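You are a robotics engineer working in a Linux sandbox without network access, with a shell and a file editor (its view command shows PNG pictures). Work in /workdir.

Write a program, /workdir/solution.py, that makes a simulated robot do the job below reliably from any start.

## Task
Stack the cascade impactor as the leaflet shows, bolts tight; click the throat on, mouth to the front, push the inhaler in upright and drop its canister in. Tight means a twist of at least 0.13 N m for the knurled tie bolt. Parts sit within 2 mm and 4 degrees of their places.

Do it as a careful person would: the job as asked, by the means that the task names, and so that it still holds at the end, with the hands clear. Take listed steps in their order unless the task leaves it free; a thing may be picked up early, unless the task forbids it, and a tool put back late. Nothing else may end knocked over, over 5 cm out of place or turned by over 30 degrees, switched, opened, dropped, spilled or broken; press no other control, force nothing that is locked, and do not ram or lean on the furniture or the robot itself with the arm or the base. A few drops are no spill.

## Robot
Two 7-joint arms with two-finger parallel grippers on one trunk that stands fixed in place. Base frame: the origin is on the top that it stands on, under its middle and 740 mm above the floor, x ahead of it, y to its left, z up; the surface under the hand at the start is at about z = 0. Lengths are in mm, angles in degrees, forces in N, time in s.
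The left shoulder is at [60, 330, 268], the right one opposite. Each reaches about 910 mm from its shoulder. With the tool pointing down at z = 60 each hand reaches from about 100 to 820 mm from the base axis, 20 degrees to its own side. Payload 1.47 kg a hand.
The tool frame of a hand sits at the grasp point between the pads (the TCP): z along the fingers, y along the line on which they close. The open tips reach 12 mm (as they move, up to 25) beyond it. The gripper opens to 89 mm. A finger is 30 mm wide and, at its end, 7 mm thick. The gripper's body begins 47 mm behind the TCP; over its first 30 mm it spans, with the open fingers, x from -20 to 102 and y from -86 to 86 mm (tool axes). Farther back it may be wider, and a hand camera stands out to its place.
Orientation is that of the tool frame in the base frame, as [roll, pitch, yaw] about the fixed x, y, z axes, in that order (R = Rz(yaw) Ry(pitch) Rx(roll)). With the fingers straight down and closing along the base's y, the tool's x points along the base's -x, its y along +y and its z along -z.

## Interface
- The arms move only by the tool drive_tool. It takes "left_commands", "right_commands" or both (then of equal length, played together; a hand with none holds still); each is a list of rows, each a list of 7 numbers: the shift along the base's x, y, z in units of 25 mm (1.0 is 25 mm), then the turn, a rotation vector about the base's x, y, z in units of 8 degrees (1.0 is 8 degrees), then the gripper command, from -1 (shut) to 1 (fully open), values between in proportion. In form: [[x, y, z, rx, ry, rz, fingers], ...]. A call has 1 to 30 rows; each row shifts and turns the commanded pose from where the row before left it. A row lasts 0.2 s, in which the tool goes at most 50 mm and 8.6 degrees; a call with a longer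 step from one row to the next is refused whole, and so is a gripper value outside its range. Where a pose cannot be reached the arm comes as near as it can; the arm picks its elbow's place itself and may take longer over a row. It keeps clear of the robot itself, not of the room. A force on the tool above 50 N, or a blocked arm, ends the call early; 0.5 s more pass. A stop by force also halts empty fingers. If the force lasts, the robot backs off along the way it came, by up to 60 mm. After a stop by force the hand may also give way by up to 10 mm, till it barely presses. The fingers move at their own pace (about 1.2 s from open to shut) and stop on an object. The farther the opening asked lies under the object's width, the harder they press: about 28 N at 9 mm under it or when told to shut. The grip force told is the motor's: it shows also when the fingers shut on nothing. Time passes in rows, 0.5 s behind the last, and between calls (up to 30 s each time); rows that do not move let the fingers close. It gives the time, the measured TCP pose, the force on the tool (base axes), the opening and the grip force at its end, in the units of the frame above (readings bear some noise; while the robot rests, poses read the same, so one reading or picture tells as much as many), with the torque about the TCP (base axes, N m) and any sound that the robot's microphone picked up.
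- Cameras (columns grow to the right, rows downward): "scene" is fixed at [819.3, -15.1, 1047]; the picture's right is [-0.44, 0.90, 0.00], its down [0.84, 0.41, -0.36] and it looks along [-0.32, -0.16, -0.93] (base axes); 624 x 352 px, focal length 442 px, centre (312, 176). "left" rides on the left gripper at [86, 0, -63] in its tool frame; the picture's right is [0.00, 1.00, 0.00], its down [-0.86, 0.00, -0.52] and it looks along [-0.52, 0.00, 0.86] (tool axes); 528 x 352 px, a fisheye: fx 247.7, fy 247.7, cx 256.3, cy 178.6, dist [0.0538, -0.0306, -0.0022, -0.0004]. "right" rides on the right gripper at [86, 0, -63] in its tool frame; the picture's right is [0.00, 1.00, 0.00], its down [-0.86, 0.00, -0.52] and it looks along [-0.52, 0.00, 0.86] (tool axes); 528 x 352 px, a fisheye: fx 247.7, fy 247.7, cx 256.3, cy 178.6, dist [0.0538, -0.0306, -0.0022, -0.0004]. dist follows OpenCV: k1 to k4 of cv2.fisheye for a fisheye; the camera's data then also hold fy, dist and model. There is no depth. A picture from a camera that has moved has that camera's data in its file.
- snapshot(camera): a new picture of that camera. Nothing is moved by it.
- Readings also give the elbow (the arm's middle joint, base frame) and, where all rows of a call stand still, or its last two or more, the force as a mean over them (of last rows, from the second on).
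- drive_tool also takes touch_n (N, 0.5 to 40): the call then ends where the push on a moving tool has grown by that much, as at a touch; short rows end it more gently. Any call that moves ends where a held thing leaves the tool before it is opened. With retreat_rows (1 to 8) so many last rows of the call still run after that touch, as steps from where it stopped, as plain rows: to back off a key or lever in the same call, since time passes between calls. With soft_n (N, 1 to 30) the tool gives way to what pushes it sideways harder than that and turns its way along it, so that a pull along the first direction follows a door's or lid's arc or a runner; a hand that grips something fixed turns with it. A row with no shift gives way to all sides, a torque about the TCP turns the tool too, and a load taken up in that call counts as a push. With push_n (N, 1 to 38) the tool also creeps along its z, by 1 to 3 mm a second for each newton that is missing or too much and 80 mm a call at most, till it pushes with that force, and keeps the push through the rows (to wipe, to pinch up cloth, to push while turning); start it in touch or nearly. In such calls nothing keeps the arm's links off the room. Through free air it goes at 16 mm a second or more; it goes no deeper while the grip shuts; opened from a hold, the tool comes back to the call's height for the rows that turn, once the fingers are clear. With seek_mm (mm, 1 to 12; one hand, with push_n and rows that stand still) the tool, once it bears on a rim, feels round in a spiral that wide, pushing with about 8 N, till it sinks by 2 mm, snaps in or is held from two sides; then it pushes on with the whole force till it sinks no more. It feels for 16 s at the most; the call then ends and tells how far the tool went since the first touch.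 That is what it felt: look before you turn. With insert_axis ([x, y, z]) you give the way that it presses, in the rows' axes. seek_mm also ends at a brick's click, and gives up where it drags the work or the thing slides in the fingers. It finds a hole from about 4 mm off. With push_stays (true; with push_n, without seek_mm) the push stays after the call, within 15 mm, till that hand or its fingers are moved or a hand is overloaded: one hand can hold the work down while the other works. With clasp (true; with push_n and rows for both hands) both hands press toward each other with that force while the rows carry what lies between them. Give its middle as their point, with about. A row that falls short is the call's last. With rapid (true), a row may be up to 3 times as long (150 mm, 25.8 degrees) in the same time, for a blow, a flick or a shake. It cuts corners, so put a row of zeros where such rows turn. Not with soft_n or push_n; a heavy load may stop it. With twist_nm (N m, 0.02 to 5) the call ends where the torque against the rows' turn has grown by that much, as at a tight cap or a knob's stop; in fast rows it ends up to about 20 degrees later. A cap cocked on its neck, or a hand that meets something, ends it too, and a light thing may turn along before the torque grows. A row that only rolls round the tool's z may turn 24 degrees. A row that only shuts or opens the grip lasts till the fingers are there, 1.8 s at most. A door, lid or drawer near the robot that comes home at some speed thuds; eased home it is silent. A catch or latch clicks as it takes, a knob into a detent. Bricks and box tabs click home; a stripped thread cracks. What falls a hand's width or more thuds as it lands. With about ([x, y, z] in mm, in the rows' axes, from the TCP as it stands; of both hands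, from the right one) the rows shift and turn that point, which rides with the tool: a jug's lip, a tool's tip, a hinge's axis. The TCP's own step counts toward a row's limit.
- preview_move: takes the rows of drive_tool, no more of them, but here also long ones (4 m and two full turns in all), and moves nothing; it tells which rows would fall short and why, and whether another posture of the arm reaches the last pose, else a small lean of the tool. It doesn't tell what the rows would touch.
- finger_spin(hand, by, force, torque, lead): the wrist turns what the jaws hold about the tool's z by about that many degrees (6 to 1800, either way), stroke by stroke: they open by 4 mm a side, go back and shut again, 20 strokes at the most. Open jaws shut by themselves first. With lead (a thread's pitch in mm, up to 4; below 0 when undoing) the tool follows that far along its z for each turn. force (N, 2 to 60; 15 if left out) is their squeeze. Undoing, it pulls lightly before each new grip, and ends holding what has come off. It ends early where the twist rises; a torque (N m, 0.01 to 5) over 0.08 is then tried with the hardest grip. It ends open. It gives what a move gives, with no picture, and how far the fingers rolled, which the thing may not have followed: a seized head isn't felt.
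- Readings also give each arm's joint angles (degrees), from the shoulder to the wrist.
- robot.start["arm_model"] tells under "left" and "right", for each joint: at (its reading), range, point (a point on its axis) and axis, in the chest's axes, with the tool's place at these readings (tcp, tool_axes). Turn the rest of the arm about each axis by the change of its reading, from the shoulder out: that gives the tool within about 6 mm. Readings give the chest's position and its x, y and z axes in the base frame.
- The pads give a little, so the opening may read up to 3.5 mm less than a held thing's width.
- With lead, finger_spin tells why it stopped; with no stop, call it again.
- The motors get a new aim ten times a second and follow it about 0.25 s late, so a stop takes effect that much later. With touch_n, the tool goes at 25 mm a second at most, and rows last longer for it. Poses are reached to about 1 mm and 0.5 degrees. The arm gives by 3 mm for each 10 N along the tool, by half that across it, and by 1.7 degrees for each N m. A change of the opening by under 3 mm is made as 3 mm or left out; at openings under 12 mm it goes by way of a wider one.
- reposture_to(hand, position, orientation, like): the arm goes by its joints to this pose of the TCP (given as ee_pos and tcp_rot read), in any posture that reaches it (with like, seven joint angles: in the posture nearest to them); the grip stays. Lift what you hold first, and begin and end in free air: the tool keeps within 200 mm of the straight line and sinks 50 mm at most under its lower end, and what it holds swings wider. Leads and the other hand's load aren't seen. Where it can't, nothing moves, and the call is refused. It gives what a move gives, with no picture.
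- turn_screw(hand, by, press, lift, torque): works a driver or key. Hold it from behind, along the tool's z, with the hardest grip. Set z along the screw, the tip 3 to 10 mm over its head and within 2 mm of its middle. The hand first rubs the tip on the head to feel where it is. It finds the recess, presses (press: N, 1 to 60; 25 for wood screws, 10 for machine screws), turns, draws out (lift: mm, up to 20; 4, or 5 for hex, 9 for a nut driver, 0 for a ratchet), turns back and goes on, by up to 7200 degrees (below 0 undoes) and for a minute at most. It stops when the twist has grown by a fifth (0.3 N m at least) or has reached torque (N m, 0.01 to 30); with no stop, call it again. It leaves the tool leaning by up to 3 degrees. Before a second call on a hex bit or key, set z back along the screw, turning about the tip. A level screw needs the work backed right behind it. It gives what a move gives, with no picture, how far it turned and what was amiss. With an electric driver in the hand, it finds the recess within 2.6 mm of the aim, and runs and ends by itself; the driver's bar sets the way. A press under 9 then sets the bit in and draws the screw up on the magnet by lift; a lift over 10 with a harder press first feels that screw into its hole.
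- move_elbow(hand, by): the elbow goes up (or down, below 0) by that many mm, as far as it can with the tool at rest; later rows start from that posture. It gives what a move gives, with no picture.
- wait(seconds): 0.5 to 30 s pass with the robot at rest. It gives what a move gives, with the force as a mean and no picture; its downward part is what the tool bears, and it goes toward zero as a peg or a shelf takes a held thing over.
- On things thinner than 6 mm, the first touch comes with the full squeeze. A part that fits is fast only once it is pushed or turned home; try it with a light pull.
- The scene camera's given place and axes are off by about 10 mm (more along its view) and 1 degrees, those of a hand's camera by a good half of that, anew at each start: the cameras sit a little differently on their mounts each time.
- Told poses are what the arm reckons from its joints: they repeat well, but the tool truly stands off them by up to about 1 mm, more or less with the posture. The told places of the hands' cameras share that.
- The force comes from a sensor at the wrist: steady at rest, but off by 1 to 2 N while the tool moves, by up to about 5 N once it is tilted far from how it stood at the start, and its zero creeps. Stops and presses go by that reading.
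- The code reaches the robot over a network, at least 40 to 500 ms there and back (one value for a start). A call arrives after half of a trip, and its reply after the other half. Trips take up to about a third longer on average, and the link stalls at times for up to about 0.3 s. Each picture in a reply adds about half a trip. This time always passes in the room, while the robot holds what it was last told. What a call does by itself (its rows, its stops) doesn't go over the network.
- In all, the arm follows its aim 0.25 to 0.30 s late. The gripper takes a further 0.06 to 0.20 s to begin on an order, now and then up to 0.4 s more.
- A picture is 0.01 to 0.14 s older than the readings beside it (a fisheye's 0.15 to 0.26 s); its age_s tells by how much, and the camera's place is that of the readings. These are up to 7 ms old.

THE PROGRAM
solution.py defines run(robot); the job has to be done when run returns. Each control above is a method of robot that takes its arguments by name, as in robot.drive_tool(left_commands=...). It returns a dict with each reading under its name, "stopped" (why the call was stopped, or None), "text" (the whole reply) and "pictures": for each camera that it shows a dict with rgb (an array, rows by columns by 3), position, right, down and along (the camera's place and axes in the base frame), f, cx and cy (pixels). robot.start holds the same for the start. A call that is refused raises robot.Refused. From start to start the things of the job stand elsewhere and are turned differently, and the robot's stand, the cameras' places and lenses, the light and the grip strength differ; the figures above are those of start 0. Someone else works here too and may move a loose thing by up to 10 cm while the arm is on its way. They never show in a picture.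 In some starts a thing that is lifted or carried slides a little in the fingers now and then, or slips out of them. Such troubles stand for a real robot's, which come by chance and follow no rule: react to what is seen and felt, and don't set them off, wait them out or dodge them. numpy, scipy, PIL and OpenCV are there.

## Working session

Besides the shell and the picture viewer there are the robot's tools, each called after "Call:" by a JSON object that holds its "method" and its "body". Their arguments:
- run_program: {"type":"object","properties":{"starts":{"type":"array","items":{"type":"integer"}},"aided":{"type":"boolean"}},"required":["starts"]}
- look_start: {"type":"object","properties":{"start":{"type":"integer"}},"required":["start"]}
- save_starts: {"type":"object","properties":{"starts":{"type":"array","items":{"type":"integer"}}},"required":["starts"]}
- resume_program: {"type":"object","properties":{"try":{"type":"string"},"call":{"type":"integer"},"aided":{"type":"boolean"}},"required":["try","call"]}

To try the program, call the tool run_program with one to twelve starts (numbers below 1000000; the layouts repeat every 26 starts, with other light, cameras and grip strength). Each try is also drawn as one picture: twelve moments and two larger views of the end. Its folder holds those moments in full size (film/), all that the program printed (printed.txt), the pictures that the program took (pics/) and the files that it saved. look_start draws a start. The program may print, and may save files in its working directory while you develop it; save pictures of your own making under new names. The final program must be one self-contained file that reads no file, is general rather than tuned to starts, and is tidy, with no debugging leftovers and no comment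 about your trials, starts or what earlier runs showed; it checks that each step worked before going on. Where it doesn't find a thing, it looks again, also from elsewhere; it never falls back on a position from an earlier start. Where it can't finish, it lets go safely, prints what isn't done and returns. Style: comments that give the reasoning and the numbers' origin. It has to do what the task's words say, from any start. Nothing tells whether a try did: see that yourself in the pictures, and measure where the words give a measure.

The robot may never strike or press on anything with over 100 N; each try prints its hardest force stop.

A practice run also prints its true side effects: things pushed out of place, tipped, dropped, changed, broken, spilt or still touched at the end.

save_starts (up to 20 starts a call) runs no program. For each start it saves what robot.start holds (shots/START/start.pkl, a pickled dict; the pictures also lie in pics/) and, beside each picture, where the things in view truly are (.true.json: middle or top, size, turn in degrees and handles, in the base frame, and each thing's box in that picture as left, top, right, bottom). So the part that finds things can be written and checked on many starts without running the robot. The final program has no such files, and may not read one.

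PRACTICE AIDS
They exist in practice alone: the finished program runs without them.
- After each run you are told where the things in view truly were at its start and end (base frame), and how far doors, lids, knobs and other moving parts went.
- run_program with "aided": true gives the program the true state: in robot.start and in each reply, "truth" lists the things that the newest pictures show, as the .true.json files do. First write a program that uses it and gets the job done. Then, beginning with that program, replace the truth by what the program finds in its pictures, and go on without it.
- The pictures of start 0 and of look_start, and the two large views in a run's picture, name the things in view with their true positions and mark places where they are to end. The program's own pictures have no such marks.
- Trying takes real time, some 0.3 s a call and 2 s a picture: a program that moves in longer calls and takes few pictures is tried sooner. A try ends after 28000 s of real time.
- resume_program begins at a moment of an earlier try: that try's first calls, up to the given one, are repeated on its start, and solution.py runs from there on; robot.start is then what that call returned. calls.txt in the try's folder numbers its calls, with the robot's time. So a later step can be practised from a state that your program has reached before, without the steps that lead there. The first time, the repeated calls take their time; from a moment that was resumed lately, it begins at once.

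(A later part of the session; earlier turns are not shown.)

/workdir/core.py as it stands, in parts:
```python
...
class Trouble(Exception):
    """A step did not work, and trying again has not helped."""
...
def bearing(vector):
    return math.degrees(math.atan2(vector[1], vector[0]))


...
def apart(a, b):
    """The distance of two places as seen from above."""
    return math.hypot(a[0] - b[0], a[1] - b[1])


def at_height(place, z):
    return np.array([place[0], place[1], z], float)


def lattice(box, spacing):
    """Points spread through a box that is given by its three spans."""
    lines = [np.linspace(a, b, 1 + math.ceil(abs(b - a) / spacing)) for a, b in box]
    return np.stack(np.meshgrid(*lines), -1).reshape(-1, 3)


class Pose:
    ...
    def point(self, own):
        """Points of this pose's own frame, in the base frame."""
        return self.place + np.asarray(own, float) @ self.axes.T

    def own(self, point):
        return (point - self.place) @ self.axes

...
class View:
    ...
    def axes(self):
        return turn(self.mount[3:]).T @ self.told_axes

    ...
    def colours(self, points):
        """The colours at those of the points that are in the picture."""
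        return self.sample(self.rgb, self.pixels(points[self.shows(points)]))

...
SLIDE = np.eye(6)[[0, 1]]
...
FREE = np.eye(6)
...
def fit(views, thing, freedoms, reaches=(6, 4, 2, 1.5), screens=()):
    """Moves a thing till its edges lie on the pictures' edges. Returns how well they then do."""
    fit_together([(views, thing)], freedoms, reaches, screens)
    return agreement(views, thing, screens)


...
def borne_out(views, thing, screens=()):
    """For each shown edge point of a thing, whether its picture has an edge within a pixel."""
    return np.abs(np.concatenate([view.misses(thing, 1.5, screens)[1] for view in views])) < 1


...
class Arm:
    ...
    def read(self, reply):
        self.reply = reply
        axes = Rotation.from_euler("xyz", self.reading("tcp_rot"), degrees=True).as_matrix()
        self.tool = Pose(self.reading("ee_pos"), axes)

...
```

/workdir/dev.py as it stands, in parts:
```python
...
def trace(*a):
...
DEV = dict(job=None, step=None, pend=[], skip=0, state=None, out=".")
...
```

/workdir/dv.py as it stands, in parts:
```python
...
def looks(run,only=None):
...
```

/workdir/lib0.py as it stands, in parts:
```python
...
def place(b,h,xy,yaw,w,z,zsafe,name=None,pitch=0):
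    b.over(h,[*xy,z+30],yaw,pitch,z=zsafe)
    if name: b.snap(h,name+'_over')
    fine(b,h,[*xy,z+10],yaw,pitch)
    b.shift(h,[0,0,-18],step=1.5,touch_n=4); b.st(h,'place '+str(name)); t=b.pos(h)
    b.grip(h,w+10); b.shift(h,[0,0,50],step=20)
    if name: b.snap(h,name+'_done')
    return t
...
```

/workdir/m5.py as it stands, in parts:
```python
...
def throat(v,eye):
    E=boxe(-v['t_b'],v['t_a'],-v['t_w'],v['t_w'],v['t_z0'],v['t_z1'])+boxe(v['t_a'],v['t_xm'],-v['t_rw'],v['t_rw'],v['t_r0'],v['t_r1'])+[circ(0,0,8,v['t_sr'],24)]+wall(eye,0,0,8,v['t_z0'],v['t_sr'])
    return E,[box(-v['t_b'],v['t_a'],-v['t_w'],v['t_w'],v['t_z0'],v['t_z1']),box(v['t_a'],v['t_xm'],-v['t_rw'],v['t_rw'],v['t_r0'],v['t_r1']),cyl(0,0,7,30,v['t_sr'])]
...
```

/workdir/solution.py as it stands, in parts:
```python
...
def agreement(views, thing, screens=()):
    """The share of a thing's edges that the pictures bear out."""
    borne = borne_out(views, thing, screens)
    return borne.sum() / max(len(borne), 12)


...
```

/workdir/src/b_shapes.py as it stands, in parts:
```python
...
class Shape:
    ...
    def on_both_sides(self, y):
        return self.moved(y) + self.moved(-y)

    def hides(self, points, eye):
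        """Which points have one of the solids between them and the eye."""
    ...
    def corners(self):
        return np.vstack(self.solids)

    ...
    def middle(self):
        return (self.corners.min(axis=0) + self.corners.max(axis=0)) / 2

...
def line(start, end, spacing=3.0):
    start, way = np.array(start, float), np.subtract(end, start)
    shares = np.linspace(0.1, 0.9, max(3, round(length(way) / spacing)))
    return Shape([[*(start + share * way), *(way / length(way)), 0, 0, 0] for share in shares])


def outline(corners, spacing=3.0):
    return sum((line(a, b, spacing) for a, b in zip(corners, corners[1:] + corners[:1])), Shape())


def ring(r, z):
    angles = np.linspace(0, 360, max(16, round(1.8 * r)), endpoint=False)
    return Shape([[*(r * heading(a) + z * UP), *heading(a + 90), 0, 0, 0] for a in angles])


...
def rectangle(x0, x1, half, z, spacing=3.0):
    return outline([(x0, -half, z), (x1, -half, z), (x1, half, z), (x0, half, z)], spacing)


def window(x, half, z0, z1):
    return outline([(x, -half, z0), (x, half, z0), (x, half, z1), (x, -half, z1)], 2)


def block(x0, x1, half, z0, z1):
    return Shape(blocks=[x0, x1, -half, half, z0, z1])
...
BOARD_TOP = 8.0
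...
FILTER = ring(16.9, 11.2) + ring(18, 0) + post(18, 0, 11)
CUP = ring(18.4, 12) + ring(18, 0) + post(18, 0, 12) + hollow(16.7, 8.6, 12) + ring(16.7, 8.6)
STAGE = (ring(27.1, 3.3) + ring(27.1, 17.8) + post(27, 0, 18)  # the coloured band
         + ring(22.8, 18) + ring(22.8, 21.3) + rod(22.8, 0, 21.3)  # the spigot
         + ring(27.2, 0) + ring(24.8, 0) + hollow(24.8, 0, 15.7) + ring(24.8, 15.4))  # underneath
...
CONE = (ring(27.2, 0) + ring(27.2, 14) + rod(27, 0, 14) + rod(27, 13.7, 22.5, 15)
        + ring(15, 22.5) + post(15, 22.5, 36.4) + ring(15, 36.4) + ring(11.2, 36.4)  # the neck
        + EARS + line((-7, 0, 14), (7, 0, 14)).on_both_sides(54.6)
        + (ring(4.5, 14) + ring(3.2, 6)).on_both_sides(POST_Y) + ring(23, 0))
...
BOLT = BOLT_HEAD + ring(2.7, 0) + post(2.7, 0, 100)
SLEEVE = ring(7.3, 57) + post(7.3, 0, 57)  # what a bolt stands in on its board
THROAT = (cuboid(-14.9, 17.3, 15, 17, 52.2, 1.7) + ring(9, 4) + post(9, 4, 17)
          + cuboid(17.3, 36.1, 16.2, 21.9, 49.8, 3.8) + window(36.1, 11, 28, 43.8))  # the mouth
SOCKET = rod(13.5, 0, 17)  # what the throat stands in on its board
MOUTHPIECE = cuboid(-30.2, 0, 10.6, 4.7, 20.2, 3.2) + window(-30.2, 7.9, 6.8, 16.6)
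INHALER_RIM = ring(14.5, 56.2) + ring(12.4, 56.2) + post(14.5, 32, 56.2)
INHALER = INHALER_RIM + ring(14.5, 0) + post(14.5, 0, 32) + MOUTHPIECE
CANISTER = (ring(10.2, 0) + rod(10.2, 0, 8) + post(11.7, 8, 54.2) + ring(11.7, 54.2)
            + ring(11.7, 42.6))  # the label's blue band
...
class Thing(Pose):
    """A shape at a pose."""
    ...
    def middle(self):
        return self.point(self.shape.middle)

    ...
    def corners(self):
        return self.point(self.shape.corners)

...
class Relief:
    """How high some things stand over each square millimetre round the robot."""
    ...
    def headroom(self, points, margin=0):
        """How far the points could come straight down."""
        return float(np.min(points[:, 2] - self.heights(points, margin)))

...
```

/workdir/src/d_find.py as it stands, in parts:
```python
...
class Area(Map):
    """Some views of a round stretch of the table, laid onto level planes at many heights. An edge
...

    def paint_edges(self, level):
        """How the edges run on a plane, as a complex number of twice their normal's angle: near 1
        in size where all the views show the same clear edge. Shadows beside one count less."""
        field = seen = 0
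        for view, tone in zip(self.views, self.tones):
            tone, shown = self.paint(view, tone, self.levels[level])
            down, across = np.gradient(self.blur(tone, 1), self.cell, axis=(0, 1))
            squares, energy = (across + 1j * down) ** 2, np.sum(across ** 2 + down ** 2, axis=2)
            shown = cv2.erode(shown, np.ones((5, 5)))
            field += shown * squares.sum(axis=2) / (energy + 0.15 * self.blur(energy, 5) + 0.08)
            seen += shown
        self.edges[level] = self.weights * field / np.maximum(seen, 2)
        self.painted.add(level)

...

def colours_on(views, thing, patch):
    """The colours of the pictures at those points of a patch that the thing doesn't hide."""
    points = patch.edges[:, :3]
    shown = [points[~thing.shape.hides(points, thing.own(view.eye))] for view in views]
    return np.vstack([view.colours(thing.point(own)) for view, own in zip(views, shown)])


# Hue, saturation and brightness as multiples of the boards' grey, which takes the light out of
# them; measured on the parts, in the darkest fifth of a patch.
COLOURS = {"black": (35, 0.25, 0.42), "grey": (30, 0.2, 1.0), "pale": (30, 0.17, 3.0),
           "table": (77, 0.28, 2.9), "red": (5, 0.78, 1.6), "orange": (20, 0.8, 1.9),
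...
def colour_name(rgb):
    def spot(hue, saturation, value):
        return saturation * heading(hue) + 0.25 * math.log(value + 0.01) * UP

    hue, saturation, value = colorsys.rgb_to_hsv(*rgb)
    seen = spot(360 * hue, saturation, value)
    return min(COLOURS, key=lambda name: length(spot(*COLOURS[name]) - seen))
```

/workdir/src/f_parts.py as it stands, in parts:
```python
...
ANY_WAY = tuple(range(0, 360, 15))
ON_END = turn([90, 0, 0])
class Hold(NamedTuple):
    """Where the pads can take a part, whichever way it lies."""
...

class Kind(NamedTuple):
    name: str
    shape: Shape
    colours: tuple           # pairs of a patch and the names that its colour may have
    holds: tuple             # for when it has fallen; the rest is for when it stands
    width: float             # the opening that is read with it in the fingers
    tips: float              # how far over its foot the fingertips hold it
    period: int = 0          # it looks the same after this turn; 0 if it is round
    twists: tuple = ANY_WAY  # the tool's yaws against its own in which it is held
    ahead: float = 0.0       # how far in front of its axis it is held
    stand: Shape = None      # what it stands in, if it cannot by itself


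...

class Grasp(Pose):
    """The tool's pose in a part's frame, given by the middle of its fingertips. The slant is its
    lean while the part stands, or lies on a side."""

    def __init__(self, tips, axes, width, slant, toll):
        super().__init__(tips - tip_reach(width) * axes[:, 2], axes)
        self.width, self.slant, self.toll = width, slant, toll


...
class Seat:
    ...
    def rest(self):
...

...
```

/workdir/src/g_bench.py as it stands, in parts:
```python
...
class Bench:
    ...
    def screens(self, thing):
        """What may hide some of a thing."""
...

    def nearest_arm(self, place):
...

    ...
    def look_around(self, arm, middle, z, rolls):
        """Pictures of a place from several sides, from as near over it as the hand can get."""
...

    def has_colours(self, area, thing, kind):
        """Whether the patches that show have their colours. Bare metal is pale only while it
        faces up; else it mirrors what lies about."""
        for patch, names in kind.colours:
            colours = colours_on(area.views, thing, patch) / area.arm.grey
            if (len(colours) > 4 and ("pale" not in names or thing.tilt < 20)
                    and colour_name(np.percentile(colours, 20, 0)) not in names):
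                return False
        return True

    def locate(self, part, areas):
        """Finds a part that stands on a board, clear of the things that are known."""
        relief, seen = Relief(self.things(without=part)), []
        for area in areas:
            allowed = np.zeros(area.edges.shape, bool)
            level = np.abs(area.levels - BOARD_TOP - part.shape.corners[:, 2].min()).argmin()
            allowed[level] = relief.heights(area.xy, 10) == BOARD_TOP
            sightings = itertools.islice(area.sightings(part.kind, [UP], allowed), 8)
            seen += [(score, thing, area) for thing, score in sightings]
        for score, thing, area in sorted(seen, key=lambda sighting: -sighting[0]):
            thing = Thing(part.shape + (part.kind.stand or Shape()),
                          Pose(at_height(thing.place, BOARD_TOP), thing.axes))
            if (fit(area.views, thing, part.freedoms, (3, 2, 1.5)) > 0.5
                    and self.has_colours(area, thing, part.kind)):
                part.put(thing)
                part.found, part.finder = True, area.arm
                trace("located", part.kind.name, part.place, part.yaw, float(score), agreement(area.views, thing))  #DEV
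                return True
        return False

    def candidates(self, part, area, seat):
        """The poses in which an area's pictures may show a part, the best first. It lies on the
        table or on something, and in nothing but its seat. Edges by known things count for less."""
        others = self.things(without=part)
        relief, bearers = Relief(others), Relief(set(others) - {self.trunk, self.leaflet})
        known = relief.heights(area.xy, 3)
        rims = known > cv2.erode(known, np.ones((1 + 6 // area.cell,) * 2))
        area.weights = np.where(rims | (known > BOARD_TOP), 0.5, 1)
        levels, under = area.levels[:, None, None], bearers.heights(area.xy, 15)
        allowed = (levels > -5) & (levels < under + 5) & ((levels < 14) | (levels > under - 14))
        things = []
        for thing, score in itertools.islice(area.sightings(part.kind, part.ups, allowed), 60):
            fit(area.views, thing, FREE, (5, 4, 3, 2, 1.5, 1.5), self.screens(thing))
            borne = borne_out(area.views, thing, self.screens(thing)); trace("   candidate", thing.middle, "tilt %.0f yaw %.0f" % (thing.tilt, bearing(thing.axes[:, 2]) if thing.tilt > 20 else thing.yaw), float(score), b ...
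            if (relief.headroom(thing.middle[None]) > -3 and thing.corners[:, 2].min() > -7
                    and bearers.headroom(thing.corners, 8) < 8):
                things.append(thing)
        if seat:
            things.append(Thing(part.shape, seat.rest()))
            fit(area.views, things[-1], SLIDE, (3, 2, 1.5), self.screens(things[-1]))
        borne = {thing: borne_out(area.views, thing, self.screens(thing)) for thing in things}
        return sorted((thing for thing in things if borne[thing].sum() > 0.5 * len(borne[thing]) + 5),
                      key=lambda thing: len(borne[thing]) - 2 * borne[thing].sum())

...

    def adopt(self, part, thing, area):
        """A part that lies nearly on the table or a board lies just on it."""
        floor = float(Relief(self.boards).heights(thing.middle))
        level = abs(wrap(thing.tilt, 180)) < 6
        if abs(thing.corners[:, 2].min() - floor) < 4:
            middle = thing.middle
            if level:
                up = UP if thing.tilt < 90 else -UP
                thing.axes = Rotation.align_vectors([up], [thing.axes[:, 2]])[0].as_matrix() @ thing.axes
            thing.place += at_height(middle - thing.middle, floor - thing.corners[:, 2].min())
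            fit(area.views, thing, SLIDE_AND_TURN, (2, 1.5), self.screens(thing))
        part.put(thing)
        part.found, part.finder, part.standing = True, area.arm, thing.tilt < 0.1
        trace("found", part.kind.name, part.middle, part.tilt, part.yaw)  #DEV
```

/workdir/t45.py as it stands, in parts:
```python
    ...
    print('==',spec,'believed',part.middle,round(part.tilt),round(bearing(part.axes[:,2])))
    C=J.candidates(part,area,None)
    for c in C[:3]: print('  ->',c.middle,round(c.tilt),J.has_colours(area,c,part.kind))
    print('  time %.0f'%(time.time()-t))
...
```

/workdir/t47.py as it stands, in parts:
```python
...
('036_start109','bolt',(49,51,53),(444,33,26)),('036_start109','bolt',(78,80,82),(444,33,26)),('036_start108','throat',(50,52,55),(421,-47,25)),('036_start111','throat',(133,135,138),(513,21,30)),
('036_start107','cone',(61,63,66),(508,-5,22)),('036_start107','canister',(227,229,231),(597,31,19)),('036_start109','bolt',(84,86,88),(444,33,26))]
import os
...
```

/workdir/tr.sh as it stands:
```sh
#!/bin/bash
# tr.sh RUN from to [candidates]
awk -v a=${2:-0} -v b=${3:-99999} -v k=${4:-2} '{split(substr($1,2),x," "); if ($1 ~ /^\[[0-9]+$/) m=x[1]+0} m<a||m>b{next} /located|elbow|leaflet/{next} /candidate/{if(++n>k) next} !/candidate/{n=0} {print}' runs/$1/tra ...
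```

View /workdir/v/a.png

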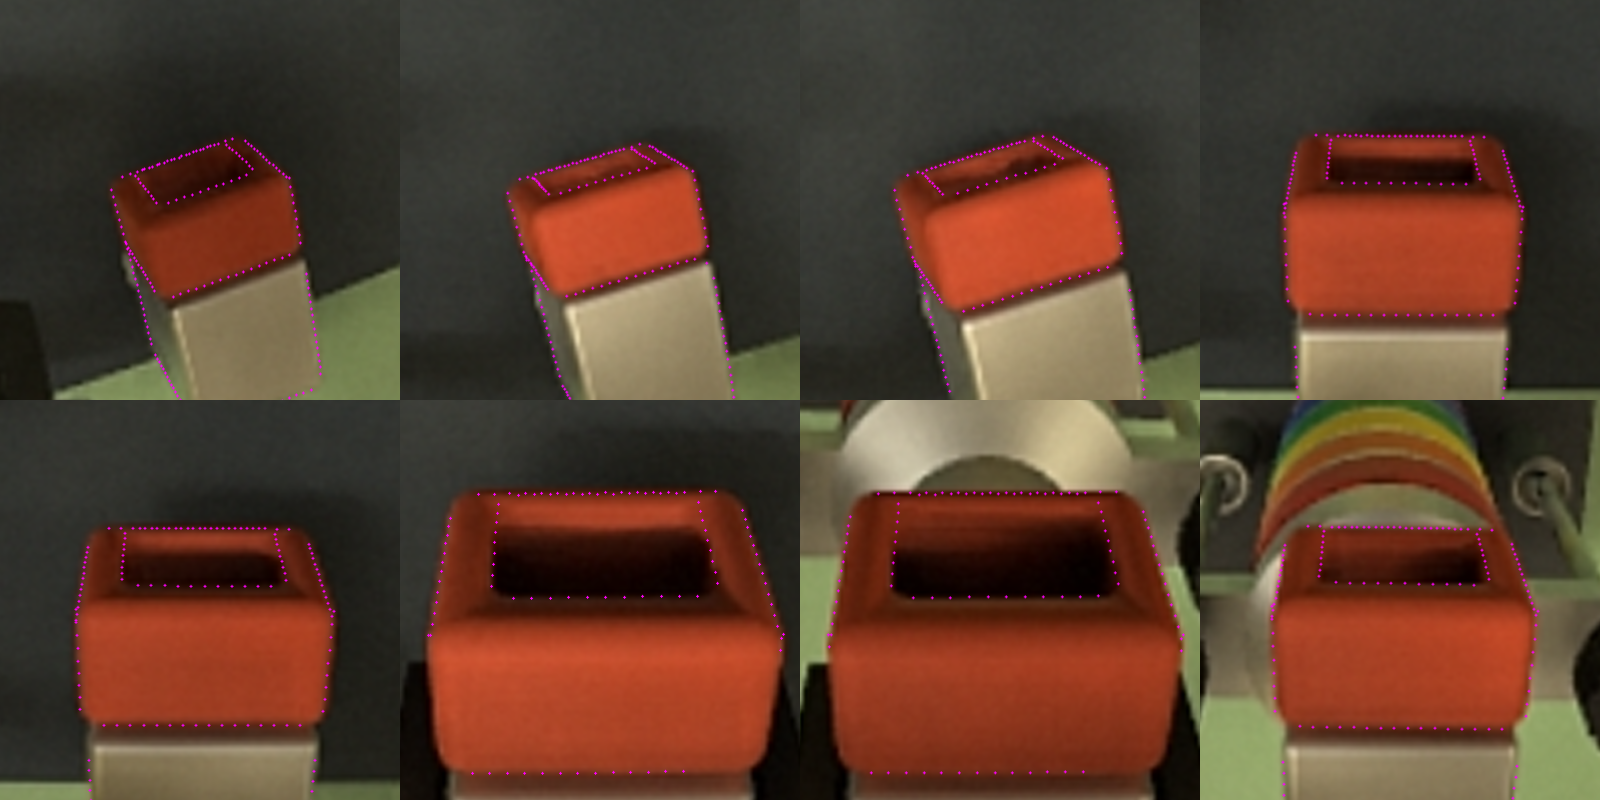

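```bash
cd /workdir; python3 - <<'E'
def sub(f,a,b):
    s=open('src/'+f).read(); assert s.count(a)==1,(f,a,s.count(a)); open('src/'+f,'w').write(s.replace(a,b))
sub('b_shapes.py',''' + window(36.1, 11, 28, 43.8))''',''')''')
sub('b_shapes.py','''def window(x, half, z0, z1):
    return outline([(x, -half, z0), (x, half, z0), (x, half, z1), (x, -half, z1)], 2)


''','')
sub('b_shapes.py','''window(-30.2, 7.9, 6.8, 16.6)''','''outline(  # and its black opening
    [(-30.2, -7.9, 6.8), (-30.2, 7.9, 6.8), (-30.2, 7.9, 16.6), (-30.2, -7.9, 16.6)], 2)''')
s=open('src/f_parts.py').read(); a=s.index('class Kind('); b=s.index('class Grasp(')
open('src/f_parts.py','w').write(s[:a]+'''class Patch(NamedTuple):
    """Some points on a part, and the names that their colour may have at some tilts of it."""
    points: Shape
    colours: set
    tilts: tuple = (0, 180)


class Kind(NamedTuple):
    name: str
    shape: Shape
    patches: list
    holds: list              # for when it has fallen; the rest is for when it stands
    width: float             # the opening that is read with it in the fingers
    tips: float              # how far over its foot the fingertips hold it
    period: int = 0          # it looks the same after this turn; 0 if it is round
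    twists: tuple = ANY_WAY  # the tool's yaws against its own in which it is held
    ahead: float = 0.0       # how far in front of its axis it is held
    stand: Shape = None      # what it stands in, if it cannot by itself


def metal(points):
    """Bare metal is pale only while it faces up; else it mirrors what lies about."""
    return Patch(points, {"pale"}, (0, 20))


def round_holds(z, width, height):
    return [Hold((0, 0, z), width), Hold((0, 0, height / 2), height, (0, 180), ON_END)]


def stage_kind(colour):
    return Kind(f"{colour} stage", STAGE, [Patch(ring(25.2, 18) + ring(27, 12), {colour})],
                round_holds(10.5, 53.5, 22), 53.5, 4)


STAGE_KINDS = [stage_kind(c) for c in ("purple", "blue", "green", "yellow", "orange", "red")]
FILTER_KIND = Kind("filter", FILTER, [metal(ring(10, 11.2)), Patch(ring(18, 4), {"black"})],
                   round_holds(6, 36, 11.5), 36, 6)
CUP_KIND = Kind("cup", CUP, [metal(ring(10, 8.7))], round_holds(6, 36, 12), 36, 6)
CONE_KIND = Kind("cone", CONE, [metal(ring(13, 36.4))],
                 [Hold((0, 0, 7), 54, (90, 270)), Hold((0, 0, 30), 30)], 54, 4, 180, (90, 270))
BOLT_KIND = Kind("bolt", BOLT, [Patch(ring(6, 120.2), {"black", "grey"})],
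                 [Hold((0, 0, 113), 21.8), Hold((0, 0, 80), 5)], 21.8, 107.5, stand=SLEEVE)
ROUND_MOUTH = (rectangle(22, 31, 10, 49.8) + rectangle(22, 31, 10, 21.9)
               + line((26, 0, 26), (26, 0, 46), 1).on_both_sides(16.2))
THROAT_KIND = Kind("throat", THROAT, [Patch(ROUND_MOUTH, {"red", "orange"})],
                   [Hold((1, 0, 38), 30, (0, 180)), Hold((10.6, 0, 38), 51, (90, 270))],
                   30, 25, 360, (0, 180), stand=SOCKET)
# Held with the camera over its mouthpiece, and a little forward so that the fingers stay off
# the throat.
INHALER_KIND = Kind("inhaler", INHALER, [Patch(ring(14.4, 40) + ring(14.4, 50), {"teal", "blue"})],
                    round_holds(40, 28.3, 56), 28.3, 8, 360, (0,), 3)
# Only the band on its label tells its ends apart.
CANISTER_KIND = Kind("canister", CANISTER,
                     [metal(ring(6, 54.3)), Patch(ring(11.7, 46.5), {"teal", "blue"}, (20, 160))],
                     round_holds(35, 22.7, 54.5), 22.7, 42)


'''+s[b:])
s=open('src/g_bench.py').read(); a=s.index('    def has_colours'); b=s.index('    def locate(')
s=s[:a]+s[b:]
s=s.replace('self.has_colours(area, thing, part.kind)','area.bears_out(thing, part.kind.patches)')
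a=s.index('    def candidates'); b=s.index('    def adopt')
s=s[:a]+'''    def candidates(self, part, area, seat, least, guesses=()):
        """The poses in which an area's pictures show at least that share of a part's edges, the
        best first. It lies on the table or on something, and in nothing but its seat."""
        others = self.things(without=part)
        relief, bearers = Relief(others), Relief(set(others) - {self.trunk, self.leaflet})
        area.discount(relief)
        levels, under = area.levels[:, None, None], bearers.heights(area.xy, 15)
        allowed = (levels > -5) & (levels < under + 5) & ((levels < 14) | (levels > under - 14))
        sightings = itertools.islice(area.sightings(part.kind, part.ups, allowed), 60)
        things = []
        for thing in [*guesses, *(thing for thing, _ in sightings)]:
            score = fit(area.views, thing, FREE, (5, 4, 3, 2, 1.5, 1.5), self.screens(thing))
            if score > 0.45: trace("   candidate", thing.middle, "tilt %.0f yaw %.0f" % (thing.tilt, bearing(thing.axes[:, 2]) if thing.tilt > 20 else thing.yaw), float(score), relief.headroom(thing.middle[None]), bearers.headroom(thing.corners, 8))  #DEV
            if (score > least and relief.headroom(thing.middle[None]) > -3
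                    and thing.corners[:, 2].min() > -7 and bearers.headroom(thing.corners, 8) < 8):
                things.append(thing)
        if seat:
            thing = Thing(part.shape, seat.rest())
            if fit(area.views, thing, SLIDE, (3, 2, 1.5), self.screens(thing)) > least:
                things.append(thing)
        borne = {thing: borne_out(area.views, thing, self.screens(thing)) for thing in things}
        return sorted(things, key=lambda thing: len(borne[thing]) - 2 * borne[thing].sum())

    def scan(self, place, z, radius, cell):
        arm = self.nearest_arm(place)
        return Area(arm, self.look_around(arm, place, z, (-110, 0, 110)), place, radius, cell)

    def search(self, part, seat=None):
        """Looks for a part that is not where it was: round there first, then all over the table,
        and at last with less demand. What may be the part is looked at again from close by."""
        part.found, last = False, at_height(part.place, 0)
        spots = sorted(lattice(((300, 540), (-420, 420), (0, 0)), 280), key=lambda s: apart(s, last))
        for least, spot in itertools.product((0.62, 0.5), [last, *spots]):
            trace("search", part.kind.name, spot)  #DEV
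            tried = []
            for rough in self.candidates(part, self.scan(spot, 265, 200, 2), seat, least):
                if all(apart(rough.middle, place) > 20 for place in tried):
                    tried.append(rough.middle)
                    area = self.scan(rough.middle, rough.top + 90, 20, 1)
                    for thing in self.candidates(part, area, seat, least, [rough]):
                        if area.bears_out(thing, part.kind.patches):
                            self.adopt(part, thing, area)
                            return
        raise Trouble(f"the {part.kind.name} was not found")

'''+s[b:]
open('src/g_bench.py','w').write(s)
s=open('src/d_find.py').read(); a=s.index('\n\ndef colours_on'); b=s.index('\n\n# Hue, saturation')
s=s[:a]+'''
    def bears_out(self, thing, patches):
        """Whether those patches of a thing that show have their colours."""
        for patch in patches:
            points, seen = patch.points.edges[:, :3], []
            for view in self.views:
                hidden = thing.shape.hides(points, thing.own(view.eye))
                seen.extend(view.colours(thing.point(points[~hidden])) / self.arm.grey)
            if (len(seen) > 4 and patch.tilts[0] <= thing.tilt <= patch.tilts[1]
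                    and colour_name(np.percentile(seen, 20, axis=0)) not in patch.colours):
                return False
        return True
'''+s[b:]
s=s.replace('''    def paint_edges(self, level):''','''    def discount(self, relief):
        """Lets the edges of the things that are known count for half."""
        heights = relief.heights(self.xy, 3)
        rims = heights > cv2.erode(heights, np.ones((1 + 6 // self.cell,) * 2))
        self.weights = np.where(rims | (heights > BOARD_TOP), 0.5, 1)

    def paint_edges(self, level):''')
open('src/d_find.py','w').write(s)
E
./build.sh; sed -i 's/J.candidates(part,area,None)/J.candidates(part,area,None,0.5)/; s/J.has_colours(area,c,part.kind)/area.bears_out(c,part.kind.patches)/' t47.py t45.py
./tr.sh 035_start107 0 999 0 | grep -E "search|found|DROP|plan|STEP" | head -30; python3 - <<'E'
import os; os.chdir('/workdir'); exec(open('dv.py').read())
for run in ('035_start107','035_start109','031_start102'):
    print(run,[(n,v.step[:12],v.tool.place.round().astype(int).tolist()) for n,v in looks(run).items() if n>35 and (v.tool.place[2]>220 or run=='035_start107')][:40])
E
```

```text
[35 73] plan blue stage right toll 8 take 17 goal 5 total 22 lean -30 60 roll -3 57 53.50 [420.   -69.35  27.  ] tilt 0 90
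[62 131] plan blue stage right toll 6 take 15 goal 8 total 23 lean -20 70 roll 54 -69 53.50 [420.  -50.   21.3] tilt 90 180
[91 178] plan blue stage right toll 8 take 17 goal 65 total 82 lean -30 60 roll 5 57 53.50 [420.   -90.65  26.99] tilt 180 90
[117 220] plan blue stage right toll 6 take 15 goal 8 total 23 lean -20 70 roll 54 -69 53.50 [420. -50.   0.] tilt 90 0
[137 251] plan cup left toll 12 take 14 goal 8 total 22 lean -20 70 roll 65 12 36 [365.2  67.   18. ] tilt 0 90
[168 303] plan cup left toll 13 take 22 goal 5 total 28 lean -30 60 roll 10 11 36 [360.  70.  12.] tilt 90 180
[197 350] plan cup left toll 12 take 14 goal 68 total 82 lean -20 70 roll -48 12 36 [354.8  73.   18. ] tilt 180 90
[224 391] plan filter left toll 13 take 23 goal 5 total 28 lean 60 -30 roll -47 -13 36 [357.25  14.76  18.  ] tilt 0 90
[229 400] plan cone left toll 14 take 17 goal 8 total 24 lean -20 70 roll -94 -4 30 [279.1   -5.76  46.74] tilt 0 90
035_start107 [(37, 'tumble', [537, -428, 102]), (39, 'tumble', [535, -425, 67]), (43, 'tumble', [537, -427, 35]), (49, 'pictures blu', [420, -95, 89]), (51, 'pictures blu', [406, -66, 250]), (53, 'pictures blu', [436, -68, 249]), (55, 'pictures blu', [428, -99, 249]), (57, 'pictures blu', [423, -87, 103]), (60, 'pictures blu', [426, -75, 104]), (62, 'pictures blu', [415, -74, 104]), (65, 'tumble', [420, -66, 105]), (67, 'tumble', [418, -65, 92]), (71, 'tumble', [419, -65, 33]), (79, 'pictures blu', [415, -47, 55]), (81, 'pictures blu', [430, -68, 249]), (83, 'pictures blu', [435, -38, 249]), (85, 'pictures blu', [405, -36, 250]), (87, 'pictures blu', [416, -47, 71]), (89, 'pictures blu', [424, -46, 71]), (91, 'pictures blu', [423, -56, 71]), (93, 'tumble', [423, -48, 102]), (95, 'tumble', [421, -49, 60]), (99, 'tumble', [421, -49, 27]), (105,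 'pictures blu', [419, -95, 85]), (107, 'pictures blu', [407, -66, 250]), (109, 'pictures blu', [437, -69, 250]), (111, 'pictures blu', [428, -98, 250]), (113, 'pictures blu', [423, -88, 104]), (115, 'pictures blu', [428, -76, 104]), (117, 'pictures blu', [414, -74, 104]), (120, 'tumble', [421, -67, 105]), (122, 'tumble', [422, -67, 92]), (127, 'tumble', [424, -67, 33]), (135, 'pictures blu', [415, -47, 53]), (137, 'pictures blu', [425, -46, 71]), (141, 'tumble', [623, 127, 102]), (143, 'tumble', [623, 127, 60]), (148, 'tumble', [622, 126, 37]), (155, 'pictures cup', [340, 82, 69]), (158, 'pictures cup', [370, 87, 249])]
035_start109 [(322, 'put the bolt', [546, -157, 287]), (344, 'put the bolt', [546, -67, 288]), (650, 'click the th', [542, -112, 224]), (660, 'click the th', [541, -110, 236]), (680, 'push the inh', [609, -111, 277]), (692, 'drop the can', [599, -111, 307]), (698, 'drop the can', [596, -112, 292])]
031_start102 [(170, 'put a cup un', [604, -224, 249]), (172, 'put a cup un', [622, -241, 250]), (174, 'put a cup un', [610, -262, 250]), (184, 'put a cup un', [602, -223, 250]), (186, 'put a cup un', [621, -239, 250]), (188, 'put a cup un', [609, -262, 250]), (271, 'stack the or', [500, -93, 250]), (273, 'stack the or', [523, -104, 250]), (275, 'stack the or', [516, -129, 249])]
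```

```bash
cd /workdir; python3 - <<'E'
import os; os.chdir('/workdir'); exec(open('dv.py').read())
print([(n,v.step[:12],v.tool.place.round().astype(int).tolist()) for n,v in looks('035_start107').items() if n>155 and v.step[:3]=='pic'][:40])
E
./tr.sh 031_start102 260 400 1 | head -20
```

```text
[(158, 'pictures cup', [370, 87, 249]), (160, 'pictures cup', [375, 58, 251]), (162, 'pictures cup', [345, 56, 250]), (164, 'pictures cup', [354, 66, 86]), (166, 'pictures cup', [364, 65, 86]), (168, 'pictures cup', [363, 74, 86]), (184, 'pictures cup', [347, 77, 49]), (186, 'pictures cup', [369, 87, 250]), (188, 'pictures cup', [376, 57, 250]), (190, 'pictures cup', [345, 57, 250]), (192, 'pictures cup', [356, 67, 62]), (195, 'pictures cup', [363, 67, 62]), (197, 'pictures cup', [362, 74, 72]), (213, 'pictures cup', [340, 82, 69]), (216, 'pictures cup', [370, 86, 251]), (219, 'pictures cup', [375, 58, 250])]
[261 341]    see orange stage [-0.02  0.    0.  ] 0.00 0.73
[265 347]    gripped 53.20 26.90 [-0.57  0.21  0.14]
[266 347]    see orange stage [-1.13 -0.32  0.  ] 0.00 0.84
[268 351]    stop stopped in row 5 (right hand): the held thing left the tool; the commanded pose is now the measured one None 12.00
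[268 351] search orange stage [ 503.73 -113.57  118.9 ]
[275 361] plan orange stage right [  0. 210.   0.   0.] 0 119.00
[278 365]    see orange stage [-0.2   0.31  0.  ] 0.00 0.66
[280 366]    see orange stage [-0.42 -0.37  0.  ] 0.00 0.59
[283 371]    gripped 53.60 27.00 [ 0.19  0.2  -0.26]
[284 371]    see orange stage [-0.43 -1.06  0.  ] 0.00 0.58
[288 376]    see orange stage [-0.03  0.06  0.  ] 0.00 0.64
[288 376]    stack [ 503.92 -114.48] 2.32 0.68
[290 378]    stop stopped in row 4 (right hand): touch None 53.60
[290 378]    felt [0.8  0.09 7.52] [-0.6 -0.3  0.8]
[292 380]    see orange stage [0.04 0.01 0.  ] 0.00 0.64
[292 380]    stack [ 504.22 -114.49] 2.22 0.66
[294 383]    stop stopped in row 4 (right hand): touch None 53.60
[294 383]    felt [ 0.95 -0.22  7.52] [-1.1  0.4  1.4]
[299 390]    stop stopped in row 8 (right hand): touch None 53.60
[301 392] plan orange stage right [  0. 210.   0.   0.] 0 119.00
```

```bash
cd /workdir; python3 - <<'E'
s=open('t47.py').read()
s=s.replace("(84,86,88),(444,33,26))]","""(84,86,88),(444,33,26)),
('035_start107','blue stage',(51,53,55),(420,-80,27)),('035_start107','blue stage',(81,83,85),(420,-50,10)),('035_start107','blue stage',(87,89,91),(420,-50,10)),
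('035_start107','cup',(158,160,162),(360,70,18)),('035_start107','cup',(186,188,190),(360,70,6)),('035_start107','cup',(192,195,197),(360,70,6)),('031_start102','orange stage',(271,273,275),(504,-114,125))]""")
open('t47.py','w').write(s)
E
export OMP_NUM_THREADS=1 OPENBLAS_NUM_THREADS=1; (O=v/c.png timeout 570 python3 t47.py 13,14,15,16,17,18,19 > /tmp/o1 2>&1 &  O=v/b.png timeout 570 python3 t47.py 8 > /tmp/o2 2>&1; python3 t29.py 030_start102 030_start104 036_start107 036_start109 036_start111 031_start105 | grep -v leaflet >> /tmp/o2; wait); cut -c1-200 /tmp/o1 /tmp/o2
```

```text
13 035_start107 blue stage (51, 53, 55) off 4 z 250 time 16
     OK  [418.59 -78.37  24.79] 88 -90 -270 376 517 True
     OK  [418.22 -78.22  25.63] 90 91 -89 339 506 True
     OK  [418.04 -77.9   23.98] 88 91 -89 335 503 True
     OK  [418.76 -77.01  24.73] 89 86 -94 328 501 True
14 035_start107 blue stage (81, 83, 85) off 5 z 250 time 15
     OK  [420.   -49.16   8.74] 179 -166 0 468 542 False
     OK  [420.65 -48.99   8.79] 177 37 -112 462 541 False
     OK  [420.51 -48.73   8.22] 179 51 -206 458 541 False
     OK  [420.22 -49.48  10.42] 4 45 -100 436 508 False
15 035_start107 blue stage (87, 89, 91) off 1 z 71 time 9
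     OK  [419.58 -49.2   12.13] 179 12 0 390 526 True
     OK  [419.54 -49.37  14.02] 4 18 0 304 501 True
     OK  [422.49 -48.54  11.17] 171 1 -182 310 525 True
     OK  [419.56 -49.64  12.67] 6 60 -76 279 500 True
16 035_start107 cup (158, 160, 162) off 4 z 250 time 9
     OK  [359.68  70.95  17.54] 89 150 -30 145 190 True
     OK  [360.44  70.39  17.79] 86 -32 -212 130 202 True
     bad [448.25 191.88  14.97] 101 10 -171 23 32 True
     bad [429.93 185.56  20.88] 136 145 -37 27 40 True
17 035_start107 cup (186, 188, 190) off 5 z 250 time 8
     OK  [359.58  70.54   5.09] 176 -71 0 159 174 True
     OK  [359.44  70.35   5.56] 174 -110 71 154 173 True
     OK  [359.4   70.68   5.11] 174 -160 -1 152 173 True
     OK  [359.83  70.82   3.92] 173 -11 -200 152 173 True
18 035_start107 cup (192, 195, 197) off 1 z 65 time 5
     OK  [359.86  70.12   5.22] 179 130 0 116 172 True
     OK  [360.24  68.88   6.77] 175 -42 -201 114 172 True
     OK  [359.38  68.3    7.46] 5 89 -111 124 222 True
     OK  [359.79  70.05   5.31] 2 164 0 123 221 True
Traceback (most recent call last):
  File "/workdir/t47.py", line 14, in <module>
    L=looks(run,ns); vs=[L[n] for n in ns]; J=job_of(run); set_state(J,vs[0].state)
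                                                           ~~~~~~~~~^^^^^^^^^^^^^^^
  File "<string>", line 113, in set_state
TypeError: 'NoneType' object is not subscriptable
8 036_start108 throat (50, 52, 55) off 110 z 265 time 139
     OK  [420.95 -56.14  26.39] 92 93 -87 408 527 True
     OK  [420.96 -56.15  26.36] 92 93 -87 408 527 True
     OK  [420.95 -56.17  26.4 ] 92 93 -87 408 527 True
     OK  [420.97 -56.13  26.4 ] 92 93 -87 407 527 TrueTraceback (most recent call last):
  File "/workdir/t29.py", line 9, in <module>
    J=job_of(run); st=load_log(f'runs/{run}/states.pkl')[1][3]; set_state(J,st)
                      ~~~~~~~~~~~~~~~~~~~~~~~~~~~~~~~~~~^^^
IndexError: list index out of range
```

```bash
cd /workdir; python3 - <<'E'
s=open('src/g_bench.py').read(); a=s.index('        things = []\n        for thing in [*guesses'); b=s.index('    def scan(')
s=s[:a]+'''        things = []
        for thing in [*guesses, *(thing for thing, _ in sightings)]:
            score = fit(area.views, thing, FREE, (5, 4, 3, 2, 1.5, 1.5), self.screens(thing))
            if score > 0.45: trace("   candidate", thing.middle, "tilt %.0f yaw %.0f" % (thing.tilt, bearing(thing.axes[:, 2]) if thing.tilt > 20 else thing.yaw), float(score), relief.headroom(thing.middle[None]), bearers.headroom(thing.corners, 8))  #DEV
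            if (relief.headroom(thing.middle[None]) > -3 and thing.corners[:, 2].min() > -7
                    and bearers.headroom(thing.corners, 8) < 8):
                things.append(thing)
        if seat:
            things.append(Thing(part.shape, seat.rest()))
            fit(area.views, things[-1], SLIDE, (3, 2, 1.5), self.screens(things[-1]))
        borne = {thing: borne_out(area.views, thing, self.screens(thing)) for thing in things}
        shown = [thing for thing in things if borne[thing].sum() > max(least * len(borne[thing]), 50)]
        return sorted(shown, key=lambda thing: len(borne[thing]) - 2 * borne[thing].sum())

'''+s[b:]
s=s.replace('            score = fit(area.views, thing, FREE','            score = \\\n            fit(area.views, thing, FREE') if 0 else s
s=s.replace('''            score = fit(area.views, thing, FREE, (5, 4, 3, 2, 1.5, 1.5), self.screens(thing))
            if score > 0.45: trace''','''            fit(area.views, thing, FREE, (5, 4, 3, 2, 1.5, 1.5), self.screens(thing))
            if (score := agreement(area.views, thing, self.screens(thing))) > 0.55: trace''')
open('src/g_bench.py','w').write(s)
E
./build.sh; export OMP_NUM_THREADS=1 OPENBLAS_NUM_THREADS=1; python3 t29.py 036_start107 036_start108 036_start109 036_start111 024_start11 024_start6 | grep -v leaflet | cut -c1-200; cat exp4.py >> solution.py
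```

```text
0.77/0.88 0.79/0.87 0.78/0.84 0.79/0.86 0.79/0.87 0.84/0.88 0.66/0.87 0.75/0.93 0.72/0.94 0.77/0.95 0.67/0.96 0.93/0.94 0.95/0.91 0.85/0.76 0.85/0.81 0.84/0.77 0.83/0.82 0.83/0.85 11.0
[0.   0.   0.01 0.   0.   0.   0.01 0.   0.01 0.   0.   0.   0.   0.01 0.   0.   0.01 0.  ]
[0 0] plan filter left toll 0 take 9 goal 0 total 9 lean 0 0 roll -1 -35 36 [ 545.11 -105.36   20.  ] tilt 0 0
[0 0] plan purple stage right toll 1 take 10 goal 0 total 10 lean -6 -6 roll -1 19 53.50 [ 545.11 -105.36   20.  ] tilt 0 0
0.4868500232696533
0.78/0.89 0.82/0.87 0.81/0.82 0.80/0.82 0.79/0.87 0.84/0.86 0.63/0.74 0.72/0.79 0.67/0.80 0.71/0.79 0.65/0.87 0.92/0.86 0.94/0.83 0.85/0.66 0.85/0.77 0.83/0.65 0.83/0.80 0.83/0.77 11.9
[0.   0.   0.   0.   0.05 0.   0.   0.01 0.   0.   0.01 0.   0.17 0.   0.   0.03 0.   0.  ]
0.79/0.87 0.77/0.91 0.78/0.89 0.78/0.93 0.79/0.94 0.83/0.92 0.71/0.84 0.77/0.97 0.73/0.95 0.77/0.97 0.58/0.97 0.92/0.88 0.95/0.87 0.85/0.80 0.84/0.78 0.83/0.84 0.82/0.85 0.81/0.82 10.0
[0.01 0.01 0.02 0.   0.   0.   0.   0.   0.01 0.   0.01 0.   0.   0.   0.01 0.   0.01 0.  ]
0.79/0.88 0.79/0.84 0.81/0.88 0.81/0.87 0.84/0.89 0.84/0.92 0.70/0.72 0.75/0.97 0.68/0.90 0.74/0.92 0.60/0.88 0.93/0.89 0.95/0.90 0.83/0.75 0.82/0.88 0.82/0.71 0.81/0.82 0.79/0.77 10.9
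[0.   0.01 0.   0.   0.   0.   0.   0.02 0.01 0.01 0.   0.   0.   0.   0.   0.   0.   0.  ]
0.79/0.87 0.78/0.86 0.79/0.88 0.78/0.88 0.79/0.86 0.84/0.88 0.76/0.82 0.81/0.92 0.69/0.90 0.67/0.91 0.38/0.93 0.93/0.93 0.94/0.78 0.85/0.71 0.84/0.76 0.84/0.75 0.81/0.78 0.77/0.78 11.0
[0.05 0.06 0.03 0.09 0.05 0.   0.01 0.46 0.01 0.   0.02 0.08 0.12 0.03 0.13 0.05 0.12 0.08]
0.79/0.91 0.78/0.93 0.80/0.91 0.80/0.91 0.81/0.90 0.84/0.96 0.75/0.84 0.78/0.95 0.68/0.91 0.77/0.89 0.69/0.89 0.92/0.94 0.94/0.84 0.85/0.82 0.84/0.86 0.84/0.75 0.82/0.80 0.80/0.78 11.3
[0.07 0.03 0.09 0.11 0.1  0.03 0.24 0.54 0.17 0.04 0.43 0.18 0.3  0.16 0.22 0.08 0.37 0.36]
```

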